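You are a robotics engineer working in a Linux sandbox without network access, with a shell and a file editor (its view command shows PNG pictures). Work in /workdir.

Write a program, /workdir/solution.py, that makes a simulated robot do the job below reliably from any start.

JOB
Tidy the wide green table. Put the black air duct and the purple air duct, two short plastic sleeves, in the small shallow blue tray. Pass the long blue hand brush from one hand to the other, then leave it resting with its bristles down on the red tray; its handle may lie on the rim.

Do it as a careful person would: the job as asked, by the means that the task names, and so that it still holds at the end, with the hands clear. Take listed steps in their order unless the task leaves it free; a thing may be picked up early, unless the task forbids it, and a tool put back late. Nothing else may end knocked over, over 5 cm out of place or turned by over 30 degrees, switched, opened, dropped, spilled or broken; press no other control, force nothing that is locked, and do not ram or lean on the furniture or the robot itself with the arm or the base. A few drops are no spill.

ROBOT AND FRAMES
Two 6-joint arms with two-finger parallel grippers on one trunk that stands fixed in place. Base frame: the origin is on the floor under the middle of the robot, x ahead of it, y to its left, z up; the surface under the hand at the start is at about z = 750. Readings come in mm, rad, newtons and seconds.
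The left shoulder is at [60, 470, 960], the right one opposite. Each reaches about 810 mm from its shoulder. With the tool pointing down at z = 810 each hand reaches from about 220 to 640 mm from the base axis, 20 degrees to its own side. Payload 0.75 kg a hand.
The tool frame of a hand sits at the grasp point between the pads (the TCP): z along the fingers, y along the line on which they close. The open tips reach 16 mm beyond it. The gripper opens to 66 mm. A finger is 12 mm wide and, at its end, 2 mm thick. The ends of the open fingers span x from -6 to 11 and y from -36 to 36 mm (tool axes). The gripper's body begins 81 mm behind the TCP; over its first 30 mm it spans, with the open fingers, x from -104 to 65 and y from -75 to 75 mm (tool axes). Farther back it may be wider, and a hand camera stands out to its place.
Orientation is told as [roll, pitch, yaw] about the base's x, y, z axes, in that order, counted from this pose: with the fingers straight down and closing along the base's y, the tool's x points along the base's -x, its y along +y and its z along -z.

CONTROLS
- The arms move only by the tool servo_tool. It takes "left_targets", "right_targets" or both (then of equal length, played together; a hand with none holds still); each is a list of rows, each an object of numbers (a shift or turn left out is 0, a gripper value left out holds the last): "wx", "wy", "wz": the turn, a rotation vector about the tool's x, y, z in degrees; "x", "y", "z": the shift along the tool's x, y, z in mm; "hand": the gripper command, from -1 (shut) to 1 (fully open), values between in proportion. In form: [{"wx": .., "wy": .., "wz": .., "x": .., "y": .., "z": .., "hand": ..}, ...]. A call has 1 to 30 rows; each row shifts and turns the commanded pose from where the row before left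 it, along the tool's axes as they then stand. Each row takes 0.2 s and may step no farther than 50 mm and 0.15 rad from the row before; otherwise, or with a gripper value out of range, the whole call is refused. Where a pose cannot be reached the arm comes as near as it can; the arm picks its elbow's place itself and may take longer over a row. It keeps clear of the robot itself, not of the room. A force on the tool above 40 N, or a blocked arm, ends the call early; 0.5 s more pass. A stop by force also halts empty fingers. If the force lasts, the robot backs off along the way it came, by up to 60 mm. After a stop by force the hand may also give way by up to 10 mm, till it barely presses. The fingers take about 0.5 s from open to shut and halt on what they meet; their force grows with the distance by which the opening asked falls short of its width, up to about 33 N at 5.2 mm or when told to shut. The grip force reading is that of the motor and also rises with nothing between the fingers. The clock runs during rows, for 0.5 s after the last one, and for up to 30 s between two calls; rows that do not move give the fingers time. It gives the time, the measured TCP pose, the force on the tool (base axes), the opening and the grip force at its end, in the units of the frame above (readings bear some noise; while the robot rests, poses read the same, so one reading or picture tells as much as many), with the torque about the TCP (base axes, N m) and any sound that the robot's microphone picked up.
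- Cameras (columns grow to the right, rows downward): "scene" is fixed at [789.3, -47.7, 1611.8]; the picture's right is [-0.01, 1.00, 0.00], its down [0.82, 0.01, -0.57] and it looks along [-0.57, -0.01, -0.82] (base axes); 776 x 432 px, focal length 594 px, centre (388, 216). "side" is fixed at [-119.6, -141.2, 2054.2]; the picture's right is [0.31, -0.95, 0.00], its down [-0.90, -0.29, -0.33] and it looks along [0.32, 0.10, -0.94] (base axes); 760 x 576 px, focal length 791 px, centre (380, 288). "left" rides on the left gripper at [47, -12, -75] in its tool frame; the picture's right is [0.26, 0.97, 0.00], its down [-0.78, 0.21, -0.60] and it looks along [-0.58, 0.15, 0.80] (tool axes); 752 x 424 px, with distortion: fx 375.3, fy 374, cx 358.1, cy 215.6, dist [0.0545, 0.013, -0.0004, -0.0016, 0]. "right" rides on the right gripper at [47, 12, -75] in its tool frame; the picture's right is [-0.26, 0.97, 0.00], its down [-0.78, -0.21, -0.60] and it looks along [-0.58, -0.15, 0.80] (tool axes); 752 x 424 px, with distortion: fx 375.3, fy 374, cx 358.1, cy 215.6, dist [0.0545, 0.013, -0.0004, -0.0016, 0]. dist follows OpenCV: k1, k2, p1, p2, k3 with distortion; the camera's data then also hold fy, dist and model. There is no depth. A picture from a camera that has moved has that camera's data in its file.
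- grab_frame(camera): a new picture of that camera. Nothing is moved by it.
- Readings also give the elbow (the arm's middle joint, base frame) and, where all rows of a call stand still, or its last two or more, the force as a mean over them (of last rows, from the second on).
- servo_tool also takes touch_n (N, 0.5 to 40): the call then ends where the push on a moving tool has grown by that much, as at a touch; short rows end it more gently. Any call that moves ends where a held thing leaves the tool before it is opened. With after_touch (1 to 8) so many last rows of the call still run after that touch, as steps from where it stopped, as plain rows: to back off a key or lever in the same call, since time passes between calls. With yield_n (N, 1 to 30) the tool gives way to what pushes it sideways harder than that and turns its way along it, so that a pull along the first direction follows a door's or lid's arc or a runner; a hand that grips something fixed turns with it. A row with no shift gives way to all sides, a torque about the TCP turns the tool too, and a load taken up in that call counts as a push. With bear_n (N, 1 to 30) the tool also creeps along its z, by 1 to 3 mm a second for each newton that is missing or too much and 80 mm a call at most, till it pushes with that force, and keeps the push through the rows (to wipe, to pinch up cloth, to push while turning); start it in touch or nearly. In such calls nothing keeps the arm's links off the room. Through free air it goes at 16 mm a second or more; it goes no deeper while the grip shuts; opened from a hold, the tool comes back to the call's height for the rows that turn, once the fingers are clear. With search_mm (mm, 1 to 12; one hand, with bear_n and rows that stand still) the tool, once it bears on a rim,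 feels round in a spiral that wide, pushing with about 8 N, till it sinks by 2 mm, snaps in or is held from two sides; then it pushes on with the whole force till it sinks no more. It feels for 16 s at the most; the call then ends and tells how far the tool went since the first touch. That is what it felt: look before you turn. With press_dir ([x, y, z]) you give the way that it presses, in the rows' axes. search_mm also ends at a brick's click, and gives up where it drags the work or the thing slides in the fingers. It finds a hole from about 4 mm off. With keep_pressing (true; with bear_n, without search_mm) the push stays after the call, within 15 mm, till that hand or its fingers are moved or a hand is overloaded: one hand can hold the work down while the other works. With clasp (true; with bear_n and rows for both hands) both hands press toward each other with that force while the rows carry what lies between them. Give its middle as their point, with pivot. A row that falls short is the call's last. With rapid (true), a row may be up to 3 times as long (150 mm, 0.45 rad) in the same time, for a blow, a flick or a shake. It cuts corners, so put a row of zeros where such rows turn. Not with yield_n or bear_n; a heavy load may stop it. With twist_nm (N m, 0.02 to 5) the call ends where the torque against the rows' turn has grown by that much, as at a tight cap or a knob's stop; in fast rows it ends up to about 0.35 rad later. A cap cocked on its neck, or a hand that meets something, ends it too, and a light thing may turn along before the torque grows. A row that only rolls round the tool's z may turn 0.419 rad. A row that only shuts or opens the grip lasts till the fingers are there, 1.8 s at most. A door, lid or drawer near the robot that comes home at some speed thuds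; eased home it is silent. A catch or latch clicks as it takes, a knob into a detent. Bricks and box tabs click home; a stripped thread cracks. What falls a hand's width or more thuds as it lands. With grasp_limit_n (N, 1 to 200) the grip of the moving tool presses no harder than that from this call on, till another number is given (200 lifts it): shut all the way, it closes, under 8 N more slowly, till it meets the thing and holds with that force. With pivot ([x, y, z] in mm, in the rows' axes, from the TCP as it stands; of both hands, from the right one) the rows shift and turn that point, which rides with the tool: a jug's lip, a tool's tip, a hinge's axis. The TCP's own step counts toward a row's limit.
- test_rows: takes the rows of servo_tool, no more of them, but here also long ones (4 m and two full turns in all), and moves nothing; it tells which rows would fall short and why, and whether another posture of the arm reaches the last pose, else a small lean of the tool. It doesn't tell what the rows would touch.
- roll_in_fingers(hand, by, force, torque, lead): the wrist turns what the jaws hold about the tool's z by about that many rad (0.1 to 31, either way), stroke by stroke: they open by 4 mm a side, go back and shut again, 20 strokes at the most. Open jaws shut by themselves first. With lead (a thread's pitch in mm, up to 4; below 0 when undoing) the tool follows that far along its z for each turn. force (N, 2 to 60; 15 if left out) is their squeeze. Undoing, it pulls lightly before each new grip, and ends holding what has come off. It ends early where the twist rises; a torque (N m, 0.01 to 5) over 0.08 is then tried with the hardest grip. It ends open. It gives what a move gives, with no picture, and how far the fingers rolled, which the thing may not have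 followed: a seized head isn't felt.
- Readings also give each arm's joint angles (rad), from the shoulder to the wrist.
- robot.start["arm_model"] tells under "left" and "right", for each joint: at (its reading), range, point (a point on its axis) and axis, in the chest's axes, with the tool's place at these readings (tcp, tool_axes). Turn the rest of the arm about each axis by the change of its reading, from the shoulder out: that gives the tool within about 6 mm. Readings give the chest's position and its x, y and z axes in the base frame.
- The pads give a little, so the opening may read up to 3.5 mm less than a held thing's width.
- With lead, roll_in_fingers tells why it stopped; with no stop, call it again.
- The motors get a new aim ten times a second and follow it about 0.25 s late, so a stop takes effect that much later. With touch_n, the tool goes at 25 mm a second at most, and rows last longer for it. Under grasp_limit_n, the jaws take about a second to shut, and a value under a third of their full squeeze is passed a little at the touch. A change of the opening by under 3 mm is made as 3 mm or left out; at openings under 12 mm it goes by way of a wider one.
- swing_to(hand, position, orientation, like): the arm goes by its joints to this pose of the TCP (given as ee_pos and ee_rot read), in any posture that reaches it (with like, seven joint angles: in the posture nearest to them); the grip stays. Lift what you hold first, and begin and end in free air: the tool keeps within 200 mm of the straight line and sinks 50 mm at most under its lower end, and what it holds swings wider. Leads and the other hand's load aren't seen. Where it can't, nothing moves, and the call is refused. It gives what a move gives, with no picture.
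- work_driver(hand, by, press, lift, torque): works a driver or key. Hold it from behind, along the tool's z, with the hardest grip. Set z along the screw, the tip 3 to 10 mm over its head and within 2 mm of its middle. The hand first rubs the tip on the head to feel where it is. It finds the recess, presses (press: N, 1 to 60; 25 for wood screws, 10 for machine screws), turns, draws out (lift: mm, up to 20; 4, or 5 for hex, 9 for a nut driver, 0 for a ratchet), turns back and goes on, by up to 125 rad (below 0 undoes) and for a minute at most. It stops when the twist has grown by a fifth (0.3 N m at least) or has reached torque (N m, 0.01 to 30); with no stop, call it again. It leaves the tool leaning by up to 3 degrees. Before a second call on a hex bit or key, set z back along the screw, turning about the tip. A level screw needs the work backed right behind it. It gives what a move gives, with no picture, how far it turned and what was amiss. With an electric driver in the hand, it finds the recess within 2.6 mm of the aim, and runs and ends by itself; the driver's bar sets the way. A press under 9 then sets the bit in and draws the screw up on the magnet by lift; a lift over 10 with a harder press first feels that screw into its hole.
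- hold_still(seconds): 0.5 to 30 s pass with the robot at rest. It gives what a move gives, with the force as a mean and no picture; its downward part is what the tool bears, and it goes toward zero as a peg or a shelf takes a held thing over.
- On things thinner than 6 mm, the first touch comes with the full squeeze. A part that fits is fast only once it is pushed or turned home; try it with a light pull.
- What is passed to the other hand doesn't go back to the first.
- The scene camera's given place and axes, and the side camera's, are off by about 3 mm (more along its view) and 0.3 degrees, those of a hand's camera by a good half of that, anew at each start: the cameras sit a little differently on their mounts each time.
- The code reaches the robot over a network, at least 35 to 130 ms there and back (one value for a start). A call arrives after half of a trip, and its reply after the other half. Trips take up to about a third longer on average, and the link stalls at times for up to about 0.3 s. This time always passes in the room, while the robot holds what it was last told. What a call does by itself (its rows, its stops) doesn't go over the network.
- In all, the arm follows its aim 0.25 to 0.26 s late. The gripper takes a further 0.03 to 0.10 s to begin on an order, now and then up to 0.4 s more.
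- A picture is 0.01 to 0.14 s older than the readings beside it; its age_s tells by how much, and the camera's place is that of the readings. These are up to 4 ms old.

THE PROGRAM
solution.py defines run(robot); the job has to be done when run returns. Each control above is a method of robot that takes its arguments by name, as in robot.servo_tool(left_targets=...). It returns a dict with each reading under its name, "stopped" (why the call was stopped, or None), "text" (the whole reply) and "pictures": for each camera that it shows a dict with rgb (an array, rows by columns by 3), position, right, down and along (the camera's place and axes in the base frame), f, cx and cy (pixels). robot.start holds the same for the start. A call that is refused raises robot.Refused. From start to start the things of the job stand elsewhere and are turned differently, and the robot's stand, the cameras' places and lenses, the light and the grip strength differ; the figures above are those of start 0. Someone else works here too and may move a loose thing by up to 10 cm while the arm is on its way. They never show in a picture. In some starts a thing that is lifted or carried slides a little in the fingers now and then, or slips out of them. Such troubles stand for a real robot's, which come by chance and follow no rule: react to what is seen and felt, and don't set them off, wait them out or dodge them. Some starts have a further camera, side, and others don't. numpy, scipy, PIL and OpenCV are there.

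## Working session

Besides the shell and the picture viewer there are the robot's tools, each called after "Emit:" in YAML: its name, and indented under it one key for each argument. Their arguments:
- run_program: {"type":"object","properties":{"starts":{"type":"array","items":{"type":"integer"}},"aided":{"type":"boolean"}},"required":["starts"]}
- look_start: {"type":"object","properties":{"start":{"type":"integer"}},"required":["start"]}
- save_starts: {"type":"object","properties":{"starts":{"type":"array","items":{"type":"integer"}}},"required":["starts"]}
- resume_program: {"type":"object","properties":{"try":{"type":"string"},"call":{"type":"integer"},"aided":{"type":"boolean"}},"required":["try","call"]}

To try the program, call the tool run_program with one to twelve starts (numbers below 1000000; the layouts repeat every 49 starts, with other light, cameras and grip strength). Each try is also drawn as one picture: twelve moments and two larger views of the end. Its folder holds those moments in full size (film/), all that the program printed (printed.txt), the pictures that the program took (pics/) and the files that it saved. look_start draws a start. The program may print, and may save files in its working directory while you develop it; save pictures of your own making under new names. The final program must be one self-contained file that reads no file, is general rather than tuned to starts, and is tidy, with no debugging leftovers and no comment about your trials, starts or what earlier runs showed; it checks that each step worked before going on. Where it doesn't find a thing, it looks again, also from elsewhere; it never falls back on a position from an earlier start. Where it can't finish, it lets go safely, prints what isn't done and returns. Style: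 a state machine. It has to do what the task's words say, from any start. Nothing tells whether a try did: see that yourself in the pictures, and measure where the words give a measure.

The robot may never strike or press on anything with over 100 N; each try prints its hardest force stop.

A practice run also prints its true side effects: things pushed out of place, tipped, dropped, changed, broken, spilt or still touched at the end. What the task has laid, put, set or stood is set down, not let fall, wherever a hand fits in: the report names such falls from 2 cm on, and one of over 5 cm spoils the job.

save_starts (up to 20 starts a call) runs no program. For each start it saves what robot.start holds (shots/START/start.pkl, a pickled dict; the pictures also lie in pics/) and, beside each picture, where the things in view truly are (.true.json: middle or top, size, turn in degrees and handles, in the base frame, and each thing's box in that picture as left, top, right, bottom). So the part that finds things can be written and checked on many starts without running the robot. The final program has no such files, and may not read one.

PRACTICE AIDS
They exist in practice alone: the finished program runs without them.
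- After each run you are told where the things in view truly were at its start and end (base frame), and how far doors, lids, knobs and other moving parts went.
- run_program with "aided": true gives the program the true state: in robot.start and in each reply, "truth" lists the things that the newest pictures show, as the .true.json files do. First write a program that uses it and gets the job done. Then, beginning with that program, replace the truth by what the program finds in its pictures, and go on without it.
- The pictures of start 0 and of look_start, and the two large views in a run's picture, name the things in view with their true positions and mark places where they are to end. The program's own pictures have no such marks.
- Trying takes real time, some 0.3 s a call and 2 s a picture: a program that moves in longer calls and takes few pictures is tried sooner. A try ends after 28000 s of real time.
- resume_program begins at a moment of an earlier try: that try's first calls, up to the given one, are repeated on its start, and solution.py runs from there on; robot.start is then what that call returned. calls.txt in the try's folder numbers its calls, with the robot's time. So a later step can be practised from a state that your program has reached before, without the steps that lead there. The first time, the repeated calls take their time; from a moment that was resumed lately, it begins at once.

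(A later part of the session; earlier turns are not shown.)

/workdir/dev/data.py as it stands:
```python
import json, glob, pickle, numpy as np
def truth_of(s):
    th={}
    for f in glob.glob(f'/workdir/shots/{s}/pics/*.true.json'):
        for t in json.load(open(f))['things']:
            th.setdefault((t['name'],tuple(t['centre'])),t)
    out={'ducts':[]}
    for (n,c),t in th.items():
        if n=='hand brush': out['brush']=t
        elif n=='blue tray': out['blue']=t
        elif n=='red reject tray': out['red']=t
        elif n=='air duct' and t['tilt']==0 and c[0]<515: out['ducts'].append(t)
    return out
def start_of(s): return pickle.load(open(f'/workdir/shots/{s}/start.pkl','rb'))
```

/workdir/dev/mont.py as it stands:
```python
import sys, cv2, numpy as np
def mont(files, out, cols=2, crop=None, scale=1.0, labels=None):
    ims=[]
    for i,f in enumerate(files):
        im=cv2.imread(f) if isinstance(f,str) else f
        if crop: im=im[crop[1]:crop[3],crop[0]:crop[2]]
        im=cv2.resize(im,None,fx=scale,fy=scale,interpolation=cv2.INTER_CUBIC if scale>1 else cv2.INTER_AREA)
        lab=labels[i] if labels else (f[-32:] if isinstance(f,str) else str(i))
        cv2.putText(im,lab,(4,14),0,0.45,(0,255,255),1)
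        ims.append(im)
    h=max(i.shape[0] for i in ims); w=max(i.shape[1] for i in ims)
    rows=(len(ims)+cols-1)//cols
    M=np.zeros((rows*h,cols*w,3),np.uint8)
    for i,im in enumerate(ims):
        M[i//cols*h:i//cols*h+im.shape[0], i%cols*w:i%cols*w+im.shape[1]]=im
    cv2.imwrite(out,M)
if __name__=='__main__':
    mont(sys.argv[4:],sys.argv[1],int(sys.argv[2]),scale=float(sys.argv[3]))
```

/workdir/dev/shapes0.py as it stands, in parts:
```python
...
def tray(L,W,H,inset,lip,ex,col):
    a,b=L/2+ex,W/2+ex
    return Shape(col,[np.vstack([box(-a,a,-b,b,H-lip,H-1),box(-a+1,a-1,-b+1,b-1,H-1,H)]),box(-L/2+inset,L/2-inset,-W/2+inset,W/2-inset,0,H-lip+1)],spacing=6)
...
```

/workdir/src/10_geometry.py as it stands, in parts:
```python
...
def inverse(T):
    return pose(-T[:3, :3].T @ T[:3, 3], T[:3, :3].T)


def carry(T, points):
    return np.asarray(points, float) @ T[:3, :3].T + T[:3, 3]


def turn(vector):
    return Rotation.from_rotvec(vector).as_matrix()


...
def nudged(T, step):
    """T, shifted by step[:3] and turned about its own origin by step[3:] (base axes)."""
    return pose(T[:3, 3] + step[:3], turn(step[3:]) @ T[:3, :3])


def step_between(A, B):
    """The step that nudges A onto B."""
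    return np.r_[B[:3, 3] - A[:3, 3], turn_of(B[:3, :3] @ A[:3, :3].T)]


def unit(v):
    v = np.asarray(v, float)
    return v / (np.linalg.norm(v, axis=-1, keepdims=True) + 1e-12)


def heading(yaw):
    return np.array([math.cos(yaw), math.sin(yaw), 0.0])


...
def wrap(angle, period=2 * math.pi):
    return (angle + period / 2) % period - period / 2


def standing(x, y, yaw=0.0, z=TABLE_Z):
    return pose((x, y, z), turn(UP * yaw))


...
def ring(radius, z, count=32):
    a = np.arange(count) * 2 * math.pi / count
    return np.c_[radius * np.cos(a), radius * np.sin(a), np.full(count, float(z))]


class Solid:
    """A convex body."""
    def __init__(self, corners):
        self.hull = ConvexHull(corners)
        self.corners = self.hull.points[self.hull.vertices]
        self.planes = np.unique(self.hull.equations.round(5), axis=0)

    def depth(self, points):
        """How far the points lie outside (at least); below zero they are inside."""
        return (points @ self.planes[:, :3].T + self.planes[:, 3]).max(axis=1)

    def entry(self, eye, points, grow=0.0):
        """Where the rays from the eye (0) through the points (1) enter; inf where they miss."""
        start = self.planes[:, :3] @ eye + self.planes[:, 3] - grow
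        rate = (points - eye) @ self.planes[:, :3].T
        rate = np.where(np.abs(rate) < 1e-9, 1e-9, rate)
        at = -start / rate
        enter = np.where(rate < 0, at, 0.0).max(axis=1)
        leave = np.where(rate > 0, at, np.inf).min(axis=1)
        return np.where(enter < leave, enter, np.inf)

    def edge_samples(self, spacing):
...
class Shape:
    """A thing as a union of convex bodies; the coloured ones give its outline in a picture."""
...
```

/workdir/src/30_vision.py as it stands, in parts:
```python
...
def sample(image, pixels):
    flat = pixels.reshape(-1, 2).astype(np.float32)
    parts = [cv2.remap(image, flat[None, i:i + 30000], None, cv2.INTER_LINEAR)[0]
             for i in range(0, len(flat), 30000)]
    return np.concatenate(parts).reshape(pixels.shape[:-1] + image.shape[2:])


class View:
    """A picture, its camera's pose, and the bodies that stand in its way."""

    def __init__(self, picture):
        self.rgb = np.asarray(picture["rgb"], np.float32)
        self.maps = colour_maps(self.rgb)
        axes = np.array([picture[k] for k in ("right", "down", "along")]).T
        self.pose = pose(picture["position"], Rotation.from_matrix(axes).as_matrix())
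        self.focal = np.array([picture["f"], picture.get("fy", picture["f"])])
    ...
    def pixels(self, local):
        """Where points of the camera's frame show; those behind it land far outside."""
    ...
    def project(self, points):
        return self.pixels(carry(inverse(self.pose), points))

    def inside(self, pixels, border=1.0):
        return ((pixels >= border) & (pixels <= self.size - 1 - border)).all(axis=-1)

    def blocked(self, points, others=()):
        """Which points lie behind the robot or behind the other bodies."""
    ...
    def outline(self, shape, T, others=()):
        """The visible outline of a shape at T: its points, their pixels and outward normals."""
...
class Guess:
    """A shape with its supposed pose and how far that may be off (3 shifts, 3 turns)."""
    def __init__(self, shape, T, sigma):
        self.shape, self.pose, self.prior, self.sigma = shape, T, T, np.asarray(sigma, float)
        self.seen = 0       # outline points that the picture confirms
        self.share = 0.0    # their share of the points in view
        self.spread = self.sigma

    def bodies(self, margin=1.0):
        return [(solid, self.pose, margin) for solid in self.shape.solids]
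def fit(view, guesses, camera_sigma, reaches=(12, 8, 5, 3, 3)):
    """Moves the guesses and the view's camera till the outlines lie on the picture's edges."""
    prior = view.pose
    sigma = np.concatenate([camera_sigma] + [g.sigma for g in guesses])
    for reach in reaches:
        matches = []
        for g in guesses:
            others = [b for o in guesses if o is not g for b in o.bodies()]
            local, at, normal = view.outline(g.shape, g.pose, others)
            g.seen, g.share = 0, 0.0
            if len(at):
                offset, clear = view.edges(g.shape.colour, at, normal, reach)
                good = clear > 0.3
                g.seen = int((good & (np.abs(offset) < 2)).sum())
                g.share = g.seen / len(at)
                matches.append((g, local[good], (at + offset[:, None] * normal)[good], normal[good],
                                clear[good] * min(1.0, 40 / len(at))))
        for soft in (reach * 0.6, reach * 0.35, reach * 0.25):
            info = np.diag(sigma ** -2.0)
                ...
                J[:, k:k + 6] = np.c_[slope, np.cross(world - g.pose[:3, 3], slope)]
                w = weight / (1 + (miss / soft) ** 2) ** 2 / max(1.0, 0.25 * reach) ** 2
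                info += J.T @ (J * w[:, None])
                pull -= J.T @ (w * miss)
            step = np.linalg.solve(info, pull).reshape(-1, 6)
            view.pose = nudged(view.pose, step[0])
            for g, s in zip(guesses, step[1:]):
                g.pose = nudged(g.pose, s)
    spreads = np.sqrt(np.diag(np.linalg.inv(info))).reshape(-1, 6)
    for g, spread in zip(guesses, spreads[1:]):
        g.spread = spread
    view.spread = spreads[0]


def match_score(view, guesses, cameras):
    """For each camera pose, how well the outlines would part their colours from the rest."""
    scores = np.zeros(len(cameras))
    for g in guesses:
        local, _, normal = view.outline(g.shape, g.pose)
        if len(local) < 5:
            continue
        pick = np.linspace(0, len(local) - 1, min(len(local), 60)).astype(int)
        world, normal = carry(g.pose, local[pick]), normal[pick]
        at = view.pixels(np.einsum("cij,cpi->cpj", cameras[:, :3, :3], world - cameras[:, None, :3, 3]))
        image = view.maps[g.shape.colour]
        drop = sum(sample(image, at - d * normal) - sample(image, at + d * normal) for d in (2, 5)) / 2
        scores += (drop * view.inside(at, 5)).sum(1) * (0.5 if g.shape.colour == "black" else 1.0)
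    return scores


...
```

```bash
cd /workdir; cat > src/00_head.py <<'EOF'
"""Tidies the green table: both air ducts go into the blue tray, then the hand brush is passed
from the right hand to the left and laid, bristles down, in the red tray.

The things are found by fitting their outlines to the pictures. The fixed cameras tell roughly
where they are; the hand cameras tell exactly, and also how far a hand lies from its reading.
"""
import math

import cv2
import numpy as np
from scipy.spatial import ConvexHull
from scipy.spatial.transform import Rotation

TABLE_Z = 750.0
WORK_AREA = (170.0, 640.0, -620.0, 520.0)  # x from, x to, y from, y to
PIXEL_MIDDLE = 0.5
FULL_OPENING = 66.0
EOF
cat > src/20_models.py <<'EOF'
# ------------------------------------------------------------------ the things and the robot
# A thing's frame lies under its middle, on what it stands on, with x along its length.

DUCT_RADIUS, DUCT_HEIGHT = 22.5, 26.0
TRAY_FLOOR, TRAY_RIM = 5.0, 10.0   # the floor's height, the rim's width
BLUE_TRAY, RED_TRAY = (162.0, 92.0, 28.0), (252.0, 172.0, 70.0)
HANDLE_RADIUS, HEAD_HALF_WIDTH = 12.0, 17.4
HEAD_FRONT, HEAD_REAR, HANDLE_END = -142.0, 19.0, 142.0


def duct_shape(colour):
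    sleeve = np.vstack([ring(DUCT_RADIUS, 0), ring(DUCT_RADIUS, 24.4), ring(21.8, DUCT_HEIGHT)])
    flange = np.vstack([ring(25.6, 0), ring(25.6, 4)])
    return Shape(colour, [sleeve, flange])


def tray_shape(colour, length, width, height):
    a, b = length / 2 - 0.3, width / 2 - 0.3
    lip = np.vstack([box(-a, a, -b, b, height - 13.5, height - 1),
                     box(1 - a, a - 1, 1 - b, b - 1, height - 1, height)])
    return Shape(colour, [lip, box(6.4 - a, a - 6.4, 6.4 - b, b - 6.4, 0, height - 12)], spacing=6.0)


def tray_walls(length, width, height):
    a, b = length / 2, width / 2
    walls = [box(-a, a, -b, b, 0, TRAY_FLOOR)]
    for s in (-1, 1):
        walls += [box(s * a, s * (a - TRAY_RIM), -b, b, 0, height), box(-a, a, s * b, s * (b - TRAY_RIM), 0, height)]
    return [Solid(w) for w in walls]


def handle_axis(x):
    """The point of the handle's axis at x, in the brush's frame."""
    return np.array([x, 0.0, 57.5 + 0.069 * x])


def brush_shape():
    head = [(x, s * (half - inset), z)
            for z, inset in ((44.4, 2.7), (47.1, 0), (56.6, 0), (59.3, 2.7))
            for x, half in ((HEAD_FRONT + inset, 12.6), (-106, HEAD_HALF_WIDTH), (HEAD_REAR - inset, HEAD_HALF_WIDTH))
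            for s in (-1, 1)]
    sections = [(-3, 11.7, 11.0), (18, 11.7, 12.6), (60, 12.1, 12.6), (108, 11.3, 12.4),
                (130, 10.7, 9.0), (138, 8.0, 6.7), (HANDLE_END, 3.2, 2.7)]
    handle = np.vstack([handle_axis(x) + ring(1, 0, 16)[:, [2, 0, 1]] * (0, wide, high)
                        for x, wide, high in sections])
    return Shape("blue", [np.array(head), handle], plain=[box(-138, 14, -16, 16, 0, 44.4)])


def finger_solid(side):
    """A finger in the tool frame, as it stands with the gripper shut."""
    tip, root = box(0, 10.5, 0, side * 2, 15, 15), box(-25, 24, 0, side * 28, -52, -52)
    return Solid(np.vstack([tip, root]))


FINGERS = {side: (finger_solid(side), Solid(box(-26, 30, 0, side * 42, -81, -48))) for side in (-1, 1)}
PALM = [Solid(box(-36, 36, -62, 62, -120, -81)), Solid(box(-104, -30, -27, 27, -135, -81)),
        Solid(box(30, 65, -24, 24, -111, -66)), Solid(box(-36, 36, -38, 38, -225, -120))]
PLATFORM = Solid(box(-250, 178, -610, 610, 785, 834))


def hand_bodies(opening, with_palm=True):
    """The hand's bodies with their poses in the tool frame."""
    bodies = [(s, pose((0, side * opening / 2, 0))) for side, solids in FINGERS.items() for s in solids]
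    return bodies + [(s, np.eye(4)) for s in PALM] * with_palm


def link_solid(a, b, radius):
    return Solid(np.vstack([p + box(-1, 1, -1, 1, -1, 1) * radius for p in (a, b)]))


class Thing:
    """A thing of the job: its shape, its top's plan for the search, and where it is thought to be."""

    def __init__(self, name, shape, plan, top, period, walls=None):
        self.name, self.shape, self.top, self.period = name, shape, top, period
        self.plan = plan                      # convex polygons
        self.obstacle = walls or shape.solids
        self.pose = None


def make_things():
    def rectangle(x0, x1, half):
        return np.array([(x0, -half), (x1, -half), (x1, half), (x0, half)])

    things = [Thing(f"{colour} duct", duct_shape(colour), [ring(DUCT_RADIUS, 0)[:, :2]], 18.0, 0.0)
              for colour in ("black", "purple")]
    for colour, size in (("blue", BLUE_TRAY), ("red", RED_TRAY)):
        things.append(Thing(f"{colour} tray", tray_shape(colour, *size),
                            [rectangle(-size[0] / 2, size[0] / 2, size[1] / 2)], size[2] - 4, math.pi,
                            tray_walls(*size)))
    things.append(Thing("brush", brush_shape(),
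                        [rectangle(HEAD_FRONT, HEAD_REAR, HEAD_HALF_WIDTH), rectangle(0, HANDLE_END, HANDLE_RADIUS)],
                        57.0, 2 * math.pi))
    return {t.name: t for t in things}
EOF
cat > src/40_arm.py <<'EOF'
# ------------------------------------------------------------------ the arms

class Linkage:
    """One arm's kinematics: waist, shoulder, elbow and a wrist of three crossing axes."""

    def __init__(self, model, chest):
        self.used = [i for i, (low, high) in enumerate(model["range"]) if high > low]
        at = np.array(model["at"])[self.used]
        self.limits = np.array(model["range"])[self.used]
        points = carry(chest, np.array(model["point"])[self.used])
        axes = unit(np.array(model["axis"])[self.used])
        self.shoulder = points[1]
        upper, fore = points[2] - points[1], points[4] - points[2]
        tool = carry(chest, model["tcp"]) - points[4]
        self.upper, self.fore, self.tool = (np.linalg.norm(v) for v in (upper, fore, tool))
        self.signs = np.sign([axes[0, 2], 1, 1, axes[3] @ fore, 1, axes[5] @ tool])
        ahead = heading(self.signs[0] * at[0])
        self.upper_rise = math.atan2(upper[2], upper @ ahead) + at[1]  # with the shoulder at zero
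        self.rest_axes = turn((0, -math.pi / 2, 0)) @ TOOL_DOWN

    def joints(self, q):
        """Where the shoulder, the elbow and the wrist are."""
        ahead, rise, pitch = heading(self.signs[0] * q[0]), self.upper_rise - q[1], q[1] + q[2]
        elbow = self.shoulder + self.upper * (math.cos(rise) * ahead + math.sin(rise) * UP)
        return self.shoulder, elbow, elbow + self.fore * (math.cos(pitch) * ahead - math.sin(pitch) * UP)

    def forward(self, q):
        a = q * self.signs
        axes = (Rotation.from_euler("ZY", [a[0], a[1] + a[2]]) * Rotation.from_euler("XYX", a[3:])).as_matrix()
        return pose(self.joints(q)[2] + self.tool * axes[:, 0], axes @ self.rest_axes)

    def stretch(self, T):
        """How far the wrist is from the shoulder with the tool at T."""
        return np.linalg.norm(T[:3, 3] - self.tool * T[:3, 2] - self.shoulder)

    def solve(self, T, near=None):
        """The joint angles for a pose: nearest to given ones, or else with the wrist bent down."""
        x, y, z = T[:3, 3] - self.tool * T[:3, 2] - self.shoulder
        span = min(self.stretch(T), self.upper + self.fore - 0.01)
        waist, rise = math.atan2(y, x), math.atan2(z, math.hypot(x, y))
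        upper, fore = (math.acos(np.clip((a * a + span * span - b * b) / (2 * a * span), -1, 1))
                       for a, b in ((self.upper, self.fore), (self.fore, self.upper)))
        shoulder, pitch = self.upper_rise - rise - upper, fore - rise
        M = Rotation.from_euler("ZY", [waist, pitch]).as_matrix().T @ T[:3, :3] @ self.rest_axes.T
        options = []
        for s in (1, -1):
            wrist = (math.atan2(s * M[1, 0], -s * M[2, 0]), s * math.acos(np.clip(M[0, 0], -1, 1)),
                     math.atan2(s * M[0, 1], s * M[0, 2]))
            q = np.array([waist, shoulder, pitch - shoulder, *wrist]) * self.signs
            options.append(q if near is None else near + wrap(q - near))
        return options[0] if near is None else min(options, key=lambda q: np.abs(q - near).sum())

    def reaches(self, T, near=None, spare=12.0):
        q = self.solve(T, near)
        within = (q > self.limits[:, 0] + 0.05).all() and (q < self.limits[:, 1] - 0.05).all()
        return within and self.stretch(T) < self.upper + self.fore - spare


def tool_pose(reply, side):
    return pose(reply[f"{side}_ee_pos"],
                Rotation.from_euler("xyz", reply[f"{side}_ee_rot"]).as_matrix() @ TOOL_DOWN)


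def picture_pose(picture):
    axes = np.array([picture[k] for k in ("right", "down", "along")]).T
    return pose(picture["position"], Rotation.from_matrix(axes).as_matrix())


class Stopped(Exception):
    """A move ended early: by a force, a blocked arm or a lost load."""


class Arm:
    """Moves one hand to true poses, allowing for its joints' friction and its readings' error."""

    def __init__(self, robot, side, note):
        start = robot.start
        self.robot, self.side, self.note = robot, side, note
        self.link = Linkage(start["arm_model"][side], pose(start["chest position"]))
        self.update(start)
        self.camera = inverse(self.reading) @ picture_pose(start["pictures"][side])
        self.aim = self.reading              # the commanded pose
        self.way = np.zeros(6)               # which way each joint last went
        self.lag_up = np.array([3, 13, 4, 5, 7, 5]) / 1000    # how far each joint trails its command
        self.lag_down = np.array([-2, -20, -11, -3, -5, -6]) / 1000
        self.skew = np.zeros(6)              # the step from the read pose to the true one
        self.skew_known = False
        self.load, self.grip = None, None    # the held thing, and its pose in the tool frame

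    def update(self, reply):
        self.reading = tool_pose(reply, self.side)
        self.q = self.link.solve(self.reading, np.array(reply[f"{self.side}_joint angles"])[self.link.used])
        self.opening = reply[f"{self.side}_grip_width"]
        self.force = np.array(reply[f"{self.side}_ft_force"])

    @property
    def pose(self):
        return nudged(self.reading, self.skew)

    def as_read(self, T):
        return nudged(T, -self.skew)

    def reaches(self, T, spare=12.0):
        return self.link.reaches(self.as_read(T), spare=spare)

    def weight_factor(self, q):
        """The shoulder trails the more in lifting, the farther out the wrist is."""
        shoulder, _, wrist = self.link.joints(q)
        return np.array([1, (np.linalg.norm((wrist - shoulder)[:2]) / 400) ** 1.5, 1, 1, 1, 1])

    def send(self, rows, **options):
        for i in range(0, len(rows), 30):
            reply = self.robot.servo_tool(**{f"{self.side}_targets": rows[i:i + 30]}, **options)
            self.note(reply)
            if reply["stopped"]:
                self.aim, self.way = self.reading, np.zeros(6)
                raise Stopped(reply["stopped"])

    def follow(self, path):
        """Leads the joints through these angles, each commanded ahead by its expected lag."""
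        last = self.q
        lag = self.link.solve(self.aim, last) - last
        rows, driven = [], np.zeros(6, bool)
        for q in path:
            going = np.abs(q - last) > 0.0012
            self.way = np.where(going, np.sign(q - last), self.way)
            lag = np.where(going, np.where(self.way > 0, self.lag_up, self.lag_down * self.weight_factor(q)), lag)
            last = np.where(going, q, last)
            driven |= going
            aim = self.link.forward(q + lag)
            step = step_between(self.aim, aim)
            count = math.ceil(max(np.linalg.norm(step[:3]) / 48, np.linalg.norm(step[3:]) / 0.145, 0.1))
            for _ in range(count):
                local = (step.reshape(2, 3) / count) @ self.aim[:3, :3]
                values = [*local[0], *np.degrees(local[1])]
                rows.append(dict(zip(("x", "y", "z", "wx", "wy", "wz"), map(float, values))))
                self.aim = nudged(self.aim, step / count)
        self.send(rows)
        lag = self.link.solve(self.aim, self.q) - self.q
        self.lag_up = np.where(driven & (self.way > 0), np.clip(lag, -0.005, 0.03), self.lag_up)
        self.lag_down = np.where(driven & (self.way < 0),
                                 np.clip(lag / self.weight_factor(self.q), -0.045, 0.005), self.lag_down)

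    def line(self, q, T, pace):
        """Joint angles along the straight line from q to the true pose T, about pace mm apart."""
        start = self.link.forward(q)
        step = step_between(start, self.as_read(T))
        count = math.ceil(max(np.linalg.norm(step[:3]), 260 * np.linalg.norm(step[3:]), 0.1) / pace)
        path = []
        for k in range(1, count + 1):
            q = self.link.solve(nudged(start, step * k / count), q)
            path.append(q)
        return path

    def sweep(self, q, T, pace):
        """Joint angles from q to the true pose T, all joints turning evenly."""
        change = self.link.solve(self.as_read(T)) - q
        poses = [self.link.forward(q + change * t) for t in np.linspace(0, 1, 9)]
        steps = np.array([step_between(a, b) for a, b in zip(poses, poses[1:])])
        length = max(np.linalg.norm(steps[:, :3], axis=1).sum(), 260 * np.linalg.norm(steps[:, 3:], axis=1).sum())
        count = math.ceil(length / pace) + 1
        shares = np.r_[0.5, np.arange(1.5, count - 1), count - 1] / (count - 1) if count > 1 else [1.0]
        return [q + change * t for t in shares]

    def move(self, T, pace=20.0, within=None):
        """Goes straight to the true pose T, and corrects till it is within that many mm."""
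        self.follow(self.line(self.q, T, pace))
        for _ in range(4 if within else 0):
            if self.miss(T) < within:
                break
            self.follow(self.line(self.q, T, pace))

    def miss(self, T):
        step = step_between(self.pose, T)
        return max(np.linalg.norm(step[:3]), 100 * np.linalg.norm(step[3:]))

    def set_opening(self, opening):
        self.send([{"hand": float(np.clip(2 * opening / FULL_OPENING - 1, -1, 1))}])

    def bodies(self, margin):
        """The arm's and the hand's bodies, with their poses in the base frame."""
        shoulder, elbow, wrist = self.link.joints(self.q)
        links = [link_solid(shoulder - 90 * UP, shoulder - 50 * UP, 60), link_solid(shoulder, elbow, 28),
                 link_solid(elbow, wrist, 30)]
        return ([(s, np.eye(4), margin) for s in links]
                + [(s, self.pose @ T, margin) for s, T in hand_bodies(self.opening)])
EOF
cat >> src/30_vision.py <<'EOF'


def search(view, thing, count=4):
    """The likeliest poses of a thing that stands anywhere on the table."""
    cell = 4.0
    xs, ys = np.arange(*WORK_AREA[:2], cell), np.arange(*WORK_AREA[2:], cell)
    grid = np.stack(np.meshgrid(xs, ys, [TABLE_Z + thing.top], indexing="ij"), -1).reshape(-1, 3)
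    at = view.project(grid)
    known = view.inside(at)
    known[known] = ~view.blocked(grid[known])
    colour = (sample(view.maps[thing.shape.colour], at) * known).reshape(len(xs), -1).astype(np.float32)
    known = known.reshape(colour.shape).astype(np.float32)
    half = int(max(np.linalg.norm(p, axis=1).max() for p in thing.plan) / cell) + 7
    yaws = np.arange(0, thing.period, 0.1) if thing.period else [0.0]
    scores = []
    for yaw in yaws:
        core = np.zeros((2 * half + 1,) * 2, np.uint8)
        for polygon in thing.plan:
            corners = (polygon @ turn(UP * yaw)[:2, :2].T)[:, ::-1] / cell + half
            cv2.fillConvexPoly(core, np.round(corners).astype(np.int32), 1)
        grown = [cv2.dilate(core, cv2.getStructuringElement(cv2.MORPH_ELLIPSE, (n, n))) for n in (3, 11)]
        means = []
        for mask in (core, grown[1] - grown[0]):
            kernel = mask.astype(np.float32) / mask.sum()
            total, seen = (cv2.filter2D(m, -1, kernel, borderType=cv2.BORDER_CONSTANT) for m in (colour, known))
            means.append((total, seen))
        (inner, inner_seen), (outer, outer_seen) = means
        scores.append(np.sqrt(np.maximum(inner_seen, 0))
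                      * (inner / (inner_seen + 0.03) - (outer + 0.03) / (outer_seen + 0.03)))
    scores, found = np.array(scores), []
    for _ in range(count):
        k, i, j = np.unravel_index(scores.argmax(), scores.shape)
        if scores[k, i, j] < 0.15:
            break
        found.append(standing(xs[i], ys[j], yaws[k]))
        alike = np.abs(wrap(np.array(yaws) - yaws[k], thing.period or 1.0)) < 0.5
        scores[alike, max(i - 6, 0):i + 7, max(j - 6, 0):j + 7] = -1
    return found
EOF
cat > dev/head.py <<'EOF'
import time, pickle, sys, glob
for f in sorted(glob.glob('/workdir/src/[0-4]*.py')): exec(compile(open(f).read(),f,'exec'))
np.set_printoptions(precision=2,suppress=True,linewidth=170)
sys.path.insert(0,'/workdir/dev')
from mont import mont
def draw(v,gs,scale=1):
    im=cv2.resize(v.rgb[:,:,::-1].astype(np.uint8),None,fx=scale,fy=scale,interpolation=cv2.INTER_CUBIC)
    for g in gs:
        l,at,n=v.outline(g.shape,g.pose,[b for o in gs if o is not g for b in o.bodies()])
        for p in at: cv2.circle(im,tuple(np.round(((p+.5)*scale-.5)*8).astype(int).tolist()),6,(0,255,255),-1,cv2.LINE_AA,3)
    return im
EOF
cat > dev/t_search.py <<'EOF'
exec(open('/workdir/dev/head.py').read())
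from data import *
class R: pass
TH=make_things()
res=[]
for s in range(int(sys.argv[1]),int(sys.argv[2])):
    r=R(); r.start=start_of(s); t=truth_of(s)
    arms=[Arm(r,h,None) for h in('left','right')]
    assert all(np.abs(a.q-np.array(r.start[a.side+'_joint angles'])[a.link.used]).max()<0.004 for a in arms)
    for cam in('scene','side'):
        v=View(r.start['pictures'][cam]); v.standing=[b for a in arms for b in a.bodies(4)]+[(PLATFORM,np.eye(4),0)]
        line=f'{s} {cam[:2]}'; t0=time.time()
        for n,th in TH.items():
            tr=t['ducts'] if 'duct' in n else [t[n.split()[0]]]
            out=[]
            for T in search(v,th):
                g=Guess(th.shape,T,[10,10,.01,1e-4,1e-4,.1 if th.period else 1e-4]); fit(v,[g],np.full(6,1e-5),(6,4,3,3))
                e=min(np.linalg.norm(g.pose[:2,3]-x['centre'][:2]) for x in tr)
                out.append((g.seen,round(g.share,2),round(e)))
            res.append((s,cam,n,out))
        print(s,cam,round(time.time()-t0,1),end='; ',flush=True)
pickle.dump(res,open(f'dev/search_{sys.argv[1]}.pkl','wb'))
EOF
export OMP_NUM_THREADS=1 OPENBLAS_NUM_THREADS=1; (python3 dev/t_search.py 0 25 > dev/a.txt &  python3 dev/t_search.py 25 49 | tail -c 200; wait); python3 - <<'EOF'
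import pickle,numpy as np
res=pickle.load(open('dev/search_0.pkl','rb'))+pickle.load(open('dev/search_25.pkl','rb'))
for n in ['black duct','purple duct','blue tray','red tray','brush']:
    R=[r for r in res if r[2]==n]
    good=[max([o for o in r[3] if o[2]<16],default=None,key=lambda o:o[0]*o[1]) for r in R]
    bad=[max([o for o in r[3] if o[2]>=16],default=None,key=lambda o:o[0]*o[1]) for r in R]
    print(n,'missing',[(r[0],r[1]) for r,g in zip(R,good) if g is None])
    print('  err',np.percentile([g[2] for g in good if g],[50,90,100]),'worst good',sorted([(g[1],g[0],r[0],r[1][:2]) for r,g in zip(R,good) if g])[:6],'fewest',sorted([g[0] for g in good if g])[:6])
    print('  best bad',sorted([(round(b[0]*b[1]),b,r[0],r[1][:2],g) for r,b,g in zip(R,bad,good) if b],key=lambda x:x[0])[::-1][:5])
EOF
```

```text
Traceback (most recent call last):
  File "/workdir/dev/t_search.py", line 9, in <module>
    assert all(np.abs(a.q-np.array(r.start[a.side+'_joint angles'])[a.link.used]).max()<0.004 for a in arms)
           ~~~^^^^^^^^^^^^^^^^^^^^^^^^^^^^^^^^^^^^^^^^^^^^^^^^^^^^^^^^^^^^^^^^^^^^^^^^^^^^^^^^^^^^^^^^^^^^^^
AssertionError
Traceback (most recent call last):
  File "/workdir/dev/t_search.py", line 9, in <module>
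    assert all(np.abs(a.q-np.array(r.start[a.side+'_joint angles'])[a.link.used]).max()<0.004 for a in arms)
           ~~~^^^^^^^^^^^^^^^^^^^^^^^^^^^^^^^^^^^^^^^^^^^^^^^^^^^^^^^^^^^^^^^^^^^^^^^^^^^^^^^^^^^^^^^^^^^^^^
AssertionError
Traceback (most recent call last):
  File "<stdin>", line 2, in <module>
FileNotFoundError: [Errno 2] No such file or directory: 'dev/search_0.pkl'
```

```bash
cd /workdir; cat > dev/t.py <<'EOF'
exec(open('/workdir/dev/head.py').read())
from data import *
class R: pass
np.set_printoptions(precision=4)
for s in (0,1,25):
  r=R(); r.start=start_of(s)
  for h in ('left','right'):
    a=Arm(r,h,None); l=a.link
    print(a.q-np.array(r.start[a.side+'_joint angles'])[l.used],l.signs,l.upper,l.fore,l.tool,l.upper_rise,l.shoulder,np.abs(step_between(l.forward(a.q),a.reading)).max())
EOF
python3 dev/t.py
```

```text
[-0.0005  0.0002 -1.5713  0.0003 -0.0011 -0.0018] [-1.  1.  1. -1.  1. -1.] 305.80709605893725 300.0257488949907 199.81303761266437 1.3748965447765498 [ 59.8 469.8 959.9] 2.2737367544323206e-13
[ 0.0006  0.0002 -1.5705 -0.0008 -0.001   0.0025] [1. 1. 1. 1. 1. 1.] 305.84077556794165 300.0085832105475 199.71064067795692 1.3749115291176655 [  59.8 -470.2  959.9] 1.1368683772161603e-13
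[ 0.0005 -0.0007 -1.5689 -0.0006 -0.0014  0.0006] [-1.  1.  1. -1.  1. -1.] 305.8643817118953 300.0601439711712 199.71745041432914 1.3748969395902115 [ 59.9 470.  960. ] 9.947598300641403e-14
[ 0.0006  0.0004 -1.5696 -0.0006 -0.0014  0.0006] [1. 1. 1. 1. 1. 1.] 305.85310199505915 300.0316150008195 199.7086628065994 1.3749814803026554 [  59.9 -470.   960. ] 2.2737367544323206e-13
[-0.0009 -0.0014 -1.5701  0.0016 -0.0008 -0.0008] [-1.  1.  1. -1.  1. -1.] 305.819914328678 299.95189614336505 199.7125183858038 1.3747134735401978 [ 60.1 470.  959.9] 5.684341886080802e-14
[ 0.0009  0.0004 -1.573  -0.0025  0.0003  0.0008] [1. 1. 1. 1. 1. 1.] 305.86590198974454 299.9811660754721 199.71564785965063 1.3747203276391633 [  60.1 -470.   959.9] 1.2789769243681803e-13
```

```bash
cd /workdir; python3 - <<'EOF'
p='src/40_arm.py'; s=open(p).read()
s=s.replace("""        self.upper_rise = math.atan2(upper[2], upper @ ahead) + at[1]  # with the shoulder at zero
""","""        self.upper_rise = math.atan2(upper[2], upper @ ahead) + at[1]  # both with the joints at zero
        self.fore_rise = math.atan2(fore[2], fore @ ahead) + at[1] + at[2]
""")
s=s.replace("""        ahead, rise, pitch = heading(self.signs[0] * q[0]), self.upper_rise - q[1], q[1] + q[2]
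""","""        ahead, rise, pitch = heading(self.signs[0] * q[0]), self.upper_rise - q[1], q[1] + q[2] - self.fore_rise
""")
s=s.replace("""        axes = (Rotation.from_euler("ZY", [a[0], a[1] + a[2]]) * Rotation.from_euler("XYX", a[3:])).as_matrix()
""","""        forearm = Rotation.from_euler("ZY", [a[0], a[1] + a[2] - self.fore_rise])
        axes = (forearm * Rotation.from_euler("XYX", a[3:])).as_matrix()
""")
s=s.replace("pitch - shoulder, *wrist","pitch + self.fore_rise - shoulder, *wrist")
open(p,'w').write(s)
EOF
cat > dev/t_search_rep.py <<'EOF'
import pickle,numpy as np
res=pickle.load(open('dev/search_0.pkl','rb'))+pickle.load(open('dev/search_25.pkl','rb'))
for n in ['black duct','purple duct','blue tray','red tray','brush']:
    R=[r for r in res if r[2]==n]
    good=[max([o for o in r[3] if o[2]<16],default=None,key=lambda o:o[0]*o[1]) for r in R]
    bad=[max([o for o in r[3] if o[2]>=16],default=None,key=lambda o:o[0]*o[1]) for r in R]
    print(n,'missing',[(r[0],r[1]) for r,g in zip(R,good) if g is None])
    print('  err',np.percentile([g[2] for g in good if g],[50,90,100]),'worst good',sorted([(g[1],g[0],r[0],r[1][:2]) for r,g in zip(R,good) if g])[:6],'fewest',sorted([g[0] for g in good if g])[:6])
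    print('  best bad',sorted([(round(b[0]*b[1]),b,r[0],r[1][:2],g) for r,b,g in zip(R,bad,good) if b],key=lambda x:x[0])[::-1][:5])
EOF
sed -i 's/<0.004/<0.006/' dev/t_search.py
export OMP_NUM_THREADS=1 OPENBLAS_NUM_THREADS=1; (python3 dev/t_search.py 0 25 > dev/a.txt &  python3 dev/t_search.py 25 49 | tail -c 200; wait); echo; python3 dev/t_search_rep.py
```

```text
 side 7.1; 42 scene 9.1; 42 side 8.5; 43 scene 7.5; 43 side 9.1; 44 scene 9.1; 44 side 7.9; 45 scene 7.7; 45 side 7.7; 46 scene 7.2; 46 side 8.6; 47 scene 7.2; 47 side 7.5; 48 scene 7.1; 48 side 7.3; 
black duct missing [(16, 'side'), (24, 'side'), (27, 'side'), (28, 'side'), (33, 'side'), (36, 'side'), (41, 'scene')]
  err [ 4.  9. 15.] worst good [(0.53, 16, 34, 'si'), (0.57, 25, 34, 'sc'), (0.59, 27, 7, 'sc'), (0.6, 28, 40, 'sc'), (0.62, 25, 2, 'sc'), (0.65, 26, 41, 'si')] fewest [16, 24, 24, 25, 25, 25]
  best bad [(46, (46, 1.0, 159), 32, 'sc', (42, 0.89, 2)), (42, (44, 0.96, 89), 17, 'sc', (45, 0.98, 7)), (42, (44, 0.96, 131), 1, 'sc', (40, 0.87, 3)), (40, (43, 0.93, 158), 37, 'sc', (41, 0.87, 15)), (39, (41, 0.95, 121), 47, 'sc', (46, 1.0, 9))]
purple duct missing [(41, 'scene')]
  err [ 4.   8.4 13. ] worst good [(0.62, 29, 37, 'sc'), (0.64, 30, 32, 'sc'), (0.68, 28, 5, 'si'), (0.71, 30, 6, 'sc'), (0.72, 29, 0, 'si'), (0.72, 29, 42, 'si')] fewest [6, 8, 14, 17, 22, 23]
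  best bad [(28, (36, 0.77, 17), 37, 'sc', (29, 0.62, 7)), (26, (34, 0.77, 16), 41, 'sc', None), (8, (20, 0.42, 17), 3, 'sc', (36, 0.75, 0)), (4, (14, 0.3, 21), 16, 'sc', (36, 0.77, 6)), (3, (11, 0.25, 34), 31, 'sc', (33, 0.75, 6))]
blue tray missing [(24, 'side'), (41, 'side')]
  err [ 4.  8. 15.] worst good [(0.59, 60, 47, 'sc'), (0.77, 46, 10, 'si'), (0.91, 80, 47, 'si'), (0.92, 77, 48, 'si'), (0.93, 68, 23, 'si'), (0.93, 82, 31, 'si')] fewest [23, 30, 32, 32, 37, 40]
  best bad [(91, (102, 0.89, 22), 47, 'sc', (60, 0.59, 15)), (50, (75, 0.66, 26), 1, 'sc', (114, 1.0, 5)), (49, (76, 0.64, 22), 28, 'sc', (116, 0.99, 2)), (49, (76, 0.64, 25), 21, 'sc', (117, 1.0, 1)), (48, (74, 0.65, 20), 25, 'sc', (100, 0.99, 4))]
red tray missing [(3, 'side'), (4, 'side'), (10, 'side'), (26, 'side'), (36, 'side'), (45, 'side')]
  err [ 4.  8. 12.] worst good [(0.79, 117, 25, 'sc'), (0.83, 137, 29, 'sc'), (0.83, 137, 44, 'sc'), (0.84, 137, 21, 'sc'), (0.85, 138, 37, 'sc'), (0.85, 140, 28, 'sc')] fewest [53, 59, 62, 63, 64, 70]
  best bad [(72, (118, 0.61, 26), 16, 'sc', (193, 0.99, 2)), (60, (93, 0.65, 651), 6, 'si', (139, 0.98, 2)), (52, (60, 0.87, 57), 39, 'si', (75, 1.0, 1)), (52, (86, 0.61, 28), 9, 'si', (118, 0.97, 4)), (50, (54, 0.92, 55), 17, 'si', (53, 0.98, 2))]
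brush missing [(1, 'side'), (47, 'scene')]
  err [ 4.   8.5 12. ] worst good [(0.72, 120, 45, 'sc'), (0.73, 121, 21, 'sc'), (0.73, 123, 40, 'sc'), (0.74, 121, 33, 'sc'), (0.77, 127, 12, 'sc'), (0.92, 61, 21, 'si')] fewest [39, 42, 60, 61, 61, 64]
  best bad [(164, (164, 1.0, 16), 47, 'sc', None), (118, (140, 0.84, 18), 27, 'sc', (165, 0.99, 12)), (116, (137, 0.85, 23), 22, 'sc', (164, 1.0, 7)), (114, (136, 0.84, 16), 13, 'sc', (162, 1.0, 6)), (107, (123, 0.87, 20), 7, 'si', (149, 1.0, 3))]
```

```bash
cd /workdir; python3 - <<'EOF'
p='src/10_geometry.py'; s=open(p).read()
s=s.replace("""        self.planes = np.unique(self.hull.equations.round(5), axis=0)
""","""        self.planes = np.unique(self.hull.equations.round(5), axis=0)
        self.middle = (self.corners.min(axis=0) + self.corners.max(axis=0)) / 2
        self.radius = np.linalg.norm(self.corners - self.middle, axis=1).max()
""")
s=s.replace("""        return (points @ self.planes[:, :3].T + self.planes[:, 3]).max(axis=1)
""","""        out = np.linalg.norm(points - self.middle, axis=1) - self.radius
        near = out < 40
        out[near] = np.maximum(out[near], (points[near] @ self.planes[:, :3].T + self.planes[:, 3]).max(axis=1))
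        return out
""")
s=s.replace("""        start = self.planes[:, :3] @ eye + self.planes[:, 3] - grow
        rate = (points - eye) @ self.planes[:, :3].T
        rate = np.where(np.abs(rate) < 1e-9, 1e-9, rate)
        at = -start / rate
        enter = np.where(rate < 0, at, 0.0).max(axis=1)
        leave = np.where(rate > 0, at, np.inf).min(axis=1)
        return np.where(enter < leave, enter, np.inf)
""","""        rays, offset = points - eye, self.middle - eye
        near = offset @ offset - (rays @ offset) ** 2 / (rays ** 2).sum(1) < (self.radius + 2 * grow) ** 2
        found = np.full(len(points), np.inf)
        if near.any():
            rate = rays[near] @ self.planes[:, :3].T
            rate = np.where(np.abs(rate) < 1e-9, 1e-9, rate)
            at = (grow - self.planes[:, :3] @ eye - self.planes[:, 3]) / rate
            enter = np.where(rate < 0, at, 0.0).max(axis=1)
            leave = np.where(rate > 0, at, np.inf).min(axis=1)
            found[near] = np.where(enter < leave, enter, np.inf)
        return found

    def surface(self, spacing):
        \"\"\"Points all over the body's faces.\"\"\"
        points = []
        for a, b, c in self.hull.points[self.hull.simplices]:
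            n = math.ceil(max(np.linalg.norm([b - a, c - a, c - b], axis=1)) / spacing)
            points += [a + (i * (b - a) + j * (c - a)) / n for i in range(n + 1) for j in range(n + 1 - i)]
        points = np.vstack([self.corners, points])
        return points[np.unique(np.round(points / spacing), axis=0, return_index=True)[1]]
""")
open(p,'w').write(s)

p='src/30_vision.py'; s=open(p).read()
s=s.replace("""        axes = np.array([picture[k] for k in ("right", "down", "along")]).T
        self.pose = pose(picture["position"], Rotation.from_matrix(axes).as_matrix())
""","""        self.pose = picture_pose(picture)
""")
s=s.replace('''class View:''','''def picture_pose(picture):
    axes = np.array([picture[k] for k in ("right", "down", "along")]).T
    return pose(picture["position"], Rotation.from_matrix(axes).as_matrix())


class View:''')
a=s.index("def match_score"); b=s.index("def search")
s=s[:a]+'''def match_scores(view, guess, poses):
    """How well the outline would part its colour from the rest, for each pose in the camera's frame."""
    local, _, normal = view.outline(guess.shape, guess.pose)
    if len(local) < 5:
        return np.zeros(len(poses))
    pick = np.linspace(0, len(local) - 1, min(len(local), 60)).astype(int)
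    at = view.pixels(local[pick] @ poses[:, :3, :3].transpose(0, 2, 1) + poses[:, None, :3, 3])
    image, normal = view.maps[guess.shape.colour], normal[pick]
    drop = sum(sample(image, at - d * normal) - sample(image, at + d * normal) for d in (2, 5, 9)) / 3
    return (drop * view.inside(at, 5)).sum(1)


def align(view, guesses, widest):
    """Turns the view's camera, by up to the widest angle, to where the guesses match best."""
    while widest > 0.01:
        across, roll = np.linspace(-widest, widest, 17), np.linspace(-widest, widest, 5) * 0.6
        turns = np.stack(np.meshgrid(across, across, roll), -1).reshape(-1, 3)
        changes = np.tile(np.eye(4), (len(turns), 1, 1))
        changes[:, :3, :3] = turn(turns)
        scores = -np.linalg.norm(turns, axis=1) / widest
        for g in guesses:
            trust = 0.5 if g.shape.colour == "black" else 1.0
            scores += trust * match_scores(view, g, changes @ inverse(view.pose) @ g.pose)
        view.pose = view.pose @ inverse(changes[scores.argmax()])
        widest /= 4


def jiggle(view, guess):
    """Moves a guess, within what it may be off, to where it matches best."""
    trials = np.random.default_rng(0).normal(size=(1200, 6))
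    trials[0] = 0
    for scale in (1.0, 0.5, 0.25):
        steps = trials * guess.sigma * scale
        poses = np.tile(guess.pose, (len(steps), 1, 1))
        poses[:, :3, :3] = turn(steps[:, 3:]) @ guess.pose[:3, :3]
        poses[:, :3, 3] += steps[:, :3]
        scores = match_scores(view, guess, inverse(view.pose) @ poses) - 0.3 * scale ** 2 * (trials ** 2).sum(1)
        guess.pose = poses[scores.argmax()]


'''+s[b:]
s=s.replace('''def search(view, thing, count=4):
    """The likeliest poses of a thing that stands anywhere on the table."""''','''def search(view, thing, others, count=3):
    """The likeliest poses of a thing that stands anywhere on the table, each with its score."""''')
s=s.replace("""    known[known] = ~view.blocked(grid[known])
    colour = (sample(view.maps[thing.shape.colour], at) * known)""","""    known[known] = ~view.blocked(grid[known], others)
    image = view.maps[thing.shape.colour]
    if thing.shape.colour == "black":
        image = image - 2 * view.maps["purple"]
    colour = (sample(image, at) * known)""")
s=s.replace("found.append(standing(xs[i], ys[j], yaws[k]))","found.append((standing(xs[i], ys[j], yaws[k]), scores[k, i, j]))")
s=s.replace("""        self.spread = self.sigma

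""","""        self.in_view = 0

""")
s=s.replace("""            g.seen, g.share = 0, 0.0
""","""            g.seen, g.share, g.in_view = 0, 0.0, len(at)
""")
a=s.index("    spreads = np.sqrt"); b=s.index("def match_scores")
s=s[:a]+"\n\n"+s[b:]
open(p,'w').write(s)
p='src/40_arm.py'; s=open(p).read()
a=s.index("def picture_pose"); b=s.index("class Stopped")
s=s[:a]+s[b:]
open(p,'w').write(s)
EOF
cat > dev/t_search.py <<'EOF'
exec(open('/workdir/dev/head.py').read())
from data import *
class R: pass
TH=make_things()
res=[]
for s in range(int(sys.argv[1]),int(sys.argv[2])):
    r=R(); r.start=start_of(s); t=truth_of(s)
    arms=[Arm(r,h,None) for h in('left','right')]
    assert all(np.abs(a.q-np.array(r.start[a.side+'_joint angles'])[a.link.used]).max()<0.006 for a in arms)
    for cam in('scene','side'):
        v=View(r.start['pictures'][cam]); v.standing=[b for a in arms for b in a.bodies(4)]+[(PLATFORM,np.eye(4),0)]
        line=f'{s} {cam[:2]}'; t0=time.time()
        for n,th in TH.items():
            tr=t['ducts'] if 'duct' in n else [t[n.split()[0]]]
            out=[]
            for T,sc in search(v,th,[]):
                g=Guess(th.shape,T,[10,10,.01,1e-4,1e-4,.1 if th.period else 1e-4]); fit(v,[g],np.full(6,1e-5),(6,4,3,3))
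                e=min(np.linalg.norm(g.pose[:2,3]-x['centre'][:2]) for x in tr)
                out.append((g.seen,round(g.share,2),round(e),round(float(sc),2),g.pose[:2,3].round().tolist()))
            res.append((s,cam,n,out))
        print(s,cam,round(time.time()-t0,1),end='; ',flush=True)
pickle.dump(res,open(f'dev/search_{sys.argv[1]}.pkl','wb'))
EOF
cat > dev/t_search_rep.py <<'EOF'
import pickle,numpy as np
res=pickle.load(open('dev/search_0.pkl','rb'))+pickle.load(open('dev/search_25.pkl','rb'))
Q=lambda o:o[1]*o[3]
for n in ['black duct','purple duct','blue tray','red tray','brush']:
    R=[r for r in res if r[2]==n]
    good=[max([o for o in r[3] if o[2]<24],default=None,key=Q) for r in R]
    bad=[max([o for o in r[3] if o[2]>=45],default=None,key=Q) for r in R]
    print(n,'missing',[(r[0],r[1][:2]) for r,g in zip(R,good) if g is None])
    print('  worst good',sorted([(round(Q(g),2),g[:4],r[0],r[1][:2]) for r,g in zip(R,good) if g])[:6])
    print('  best bad',sorted([(round(Q(b),2),b,r[0],r[1][:2],g and round(Q(g),2)) for r,b,g in zip(R,bad,good) if b],key=lambda x:x[0])[::-1][:5])
EOF
export OMP_NUM_THREADS=1 OPENBLAS_NUM_THREADS=1; (python3 dev/t_search.py 0 25 > dev/a.txt &  python3 dev/t_search.py 25 49 | tail -c 60; wait); echo; python3 dev/t_search_rep.py
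```

```text
 8.1; 47 scene 7.8; 47 side 7.9; 48 scene 8.8; 48 side 8.0; 
black duct missing [(16, 'si'), (24, 'si'), (27, 'si'), (28, 'si'), (36, 'si'), (40, 'sc')]
  worst good [(0.05, (5, 0.18, 15, 0.27), 34, 'si'), (0.36, (21, 0.81, 4, 0.45), 33, 'si'), (0.36, (25, 0.57, 4, 0.64), 34, 'sc'), (0.37, (27, 0.68, 2, 0.55), 38, 'si'), (0.38, (27, 0.68, 4, 0.56), 39, 'si'), (0.39, (26, 0.65, 2, 0.6), 41, 'si')]
  best bad [(0.7, (46, 1.0, 159, 0.7, [481.0, -26.0]), 32, 'sc', 0.61), (0.69, (44, 0.96, 89, 0.72, [507.0, 1.0]), 17, 'sc', 0.76), (0.64, (44, 0.96, 131, 0.67, [479.0, 287.0]), 1, 'sc', 0.7), (0.63, (41, 0.95, 121, 0.66, [468.0, 19.0]), 47, 'sc', 0.85), (0.62, (39, 0.89, 129, 0.7, [528.0, -44.0]), 39, 'sc', 0.78)]
purple duct missing []
  worst good [(0.2, (6, 1.0, 8, 0.2), 1, 'si'), (0.23, (17, 0.85, 2, 0.27), 9, 'si'), (0.24, (8, 1.0, 3, 0.24), 36, 'si'), (0.3, (14, 1.0, 4, 0.3), 28, 'si'), (0.32, (28, 1.0, 2, 0.32), 33, 'si'), (0.39, (28, 0.68, 2, 0.58), 5, 'si')]
  best bad [(0.05, (9, 0.2, 47, 0.24, [423.0, 103.0]), 41, 'sc', 0.52), (0.03, (7, 0.15, 45, 0.19, [382.0, 33.0]), 40, 'sc', 0.53), (0.02, (6, 0.13, 47, 0.16, [408.0, -49.0]), 24, 'sc', 0.59), (0.01, (3, 0.07, 45, 0.16, [292.0, 10.0]), 35, 'si', 0.58)]
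blue tray missing [(24, 'si'), (41, 'si')]
  worst good [(0.36, (23, 0.96, 4, 0.37), 6, 'si'), (0.36, (30, 0.97, 7, 0.37), 22, 'si'), (0.39, (40, 0.95, 4, 0.41), 21, 'si'), (0.41, (32, 1.0, 4, 0.41), 17, 'si'), (0.44, (32, 1.0, 2, 0.44), 33, 'si'), (0.52, (37, 1.0, 3, 0.52), 2, 'si')]
  best bad [(0.46, (33, 0.8, 47, 0.57, [357.0, 240.0]), 13, 'si', 0.74), (0.46, (31, 0.91, 53, 0.51, [426.0, 174.0]), 2, 'si', 0.52), (0.4, (29, 0.88, 54, 0.46, [308.0, 357.0]), 46, 'si', 0.61), (0.4, (29, 0.94, 48, 0.43, [371.0, 203.0]), 33, 'si', 0.44), (0.38, (24, 1.0, 53, 0.38, [359.0, 265.0]), 17, 'si', 0.41)]
red tray missing [(4, 'si'), (10, 'si'), (15, 'sc'), (25, 'si'), (26, 'si'), (36, 'si'), (45, 'si')]
  worst good [(0.33, (52, 0.39, 17, 0.84), 3, 'si'), (0.47, (53, 0.98, 2, 0.48), 17, 'si'), (0.5, (137, 0.83, 2, 0.6), 29, 'sc'), (0.5, (156, 0.96, 2, 0.52), 10, 'sc'), (0.53, (63, 1.0, 8, 0.53), 35, 'si'), (0.53, (159, 0.96, 8, 0.55), 5, 'sc')]
  best bad [(0.53, (55, 0.89, 55, 0.59, [332.0, -235.0]), 1, 'si', 0.59), (0.52, (60, 0.87, 57, 0.6, [384.0, -290.0]), 39, 'si', 0.6), (0.48, (58, 0.67, 650, 0.71, [430.0, 450.0]), 11, 'si', 0.89), (0.47, (54, 0.92, 55, 0.51, [386.0, -238.0]), 17, 'si', 0.47), (0.46, (93, 0.65, 651, 0.71, [395.0, 400.0]), 6, 'si', 0.9)]
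brush missing [(1, 'si')]
  worst good [(0.3, (61, 0.92, 5, 0.33), 21, 'si'), (0.32, (39, 1.0, 1, 0.32), 17, 'si'), (0.38, (42, 1.0, 4, 0.38), 4, 'si'), (0.39, (61, 0.94, 6, 0.41), 33, 'si'), (0.41, (74, 0.97, 2, 0.42), 39, 'si'), (0.5, (85, 0.93, 5, 0.54), 48, 'si')]
  best bad [(0.27, (44, 0.58, 497, 0.47, [259.0, 246.0]), 1, 'si', None), (0.25, (48, 0.62, 154, 0.4, [314.0, 15.0]), 33, 'si', 0.39), (0.15, (18, 0.45, 458, 0.33, [222.0, 261.0]), 21, 'si', 0.3), (0.13, (50, 0.31, 470, 0.42, [255.0, 279.0]), 39, 'si', 0.41), (0.13, (33, 0.42, 474, 0.32, [407.0, 209.0]), 17, 'si', 0.32)]
```

```bash
cd /workdir; export OMP_NUM_THREADS=1 OPENBLAS_NUM_THREADS=1; python3 -m cProfile -s tottime dev/t_search.py 48 49 | head -18 | cut -c1-150; rm dev/search_48.pkl
```

```text
48 scene 8.1; 48 side 9.0;          938068 function calls (923438 primitive calls) in 18.074 seconds

   Ordered by: internal time

   ncalls  tottime  percall  cumtime  percall filename:lineno(function)
     1032   14.658    0.014   14.658    0.014 {filter2D}
    18222    0.401    0.000    0.401    0.000 {method 'reduce' of 'numpy.ufunc' objects}
     2978    0.362    0.000    0.707    0.000 10_geometry.py:98(entry)
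     7602    0.268    0.000    0.271    0.000 10_geometry.py:20(carry)
     1630    0.173    0.000    0.277    0.000 30_vision.py:51(pixels)
       10    0.169    0.017   15.833    1.583 30_vision.py:204(search)
    64/62    0.083    0.001    0.089    0.001 {built-in method _imp.create_dynamic}
      718    0.066    0.000    0.066    0.000 {method 'read' of '_io.BufferedReader' objects}
       27    0.066    0.002    1.207    0.045 30_vision.py:124(fit)
      363    0.055    0.000    0.055    0.000 {built-in method marshal.loads}
       10    0.052    0.005    0.147    0.015 10_geometry.py:121(edge_samples)
      648    0.046    0.000    0.153    0.000 10_geometry.py:28(turn_of)
      516    0.044    0.000    0.044    0.000 {dilate}
```

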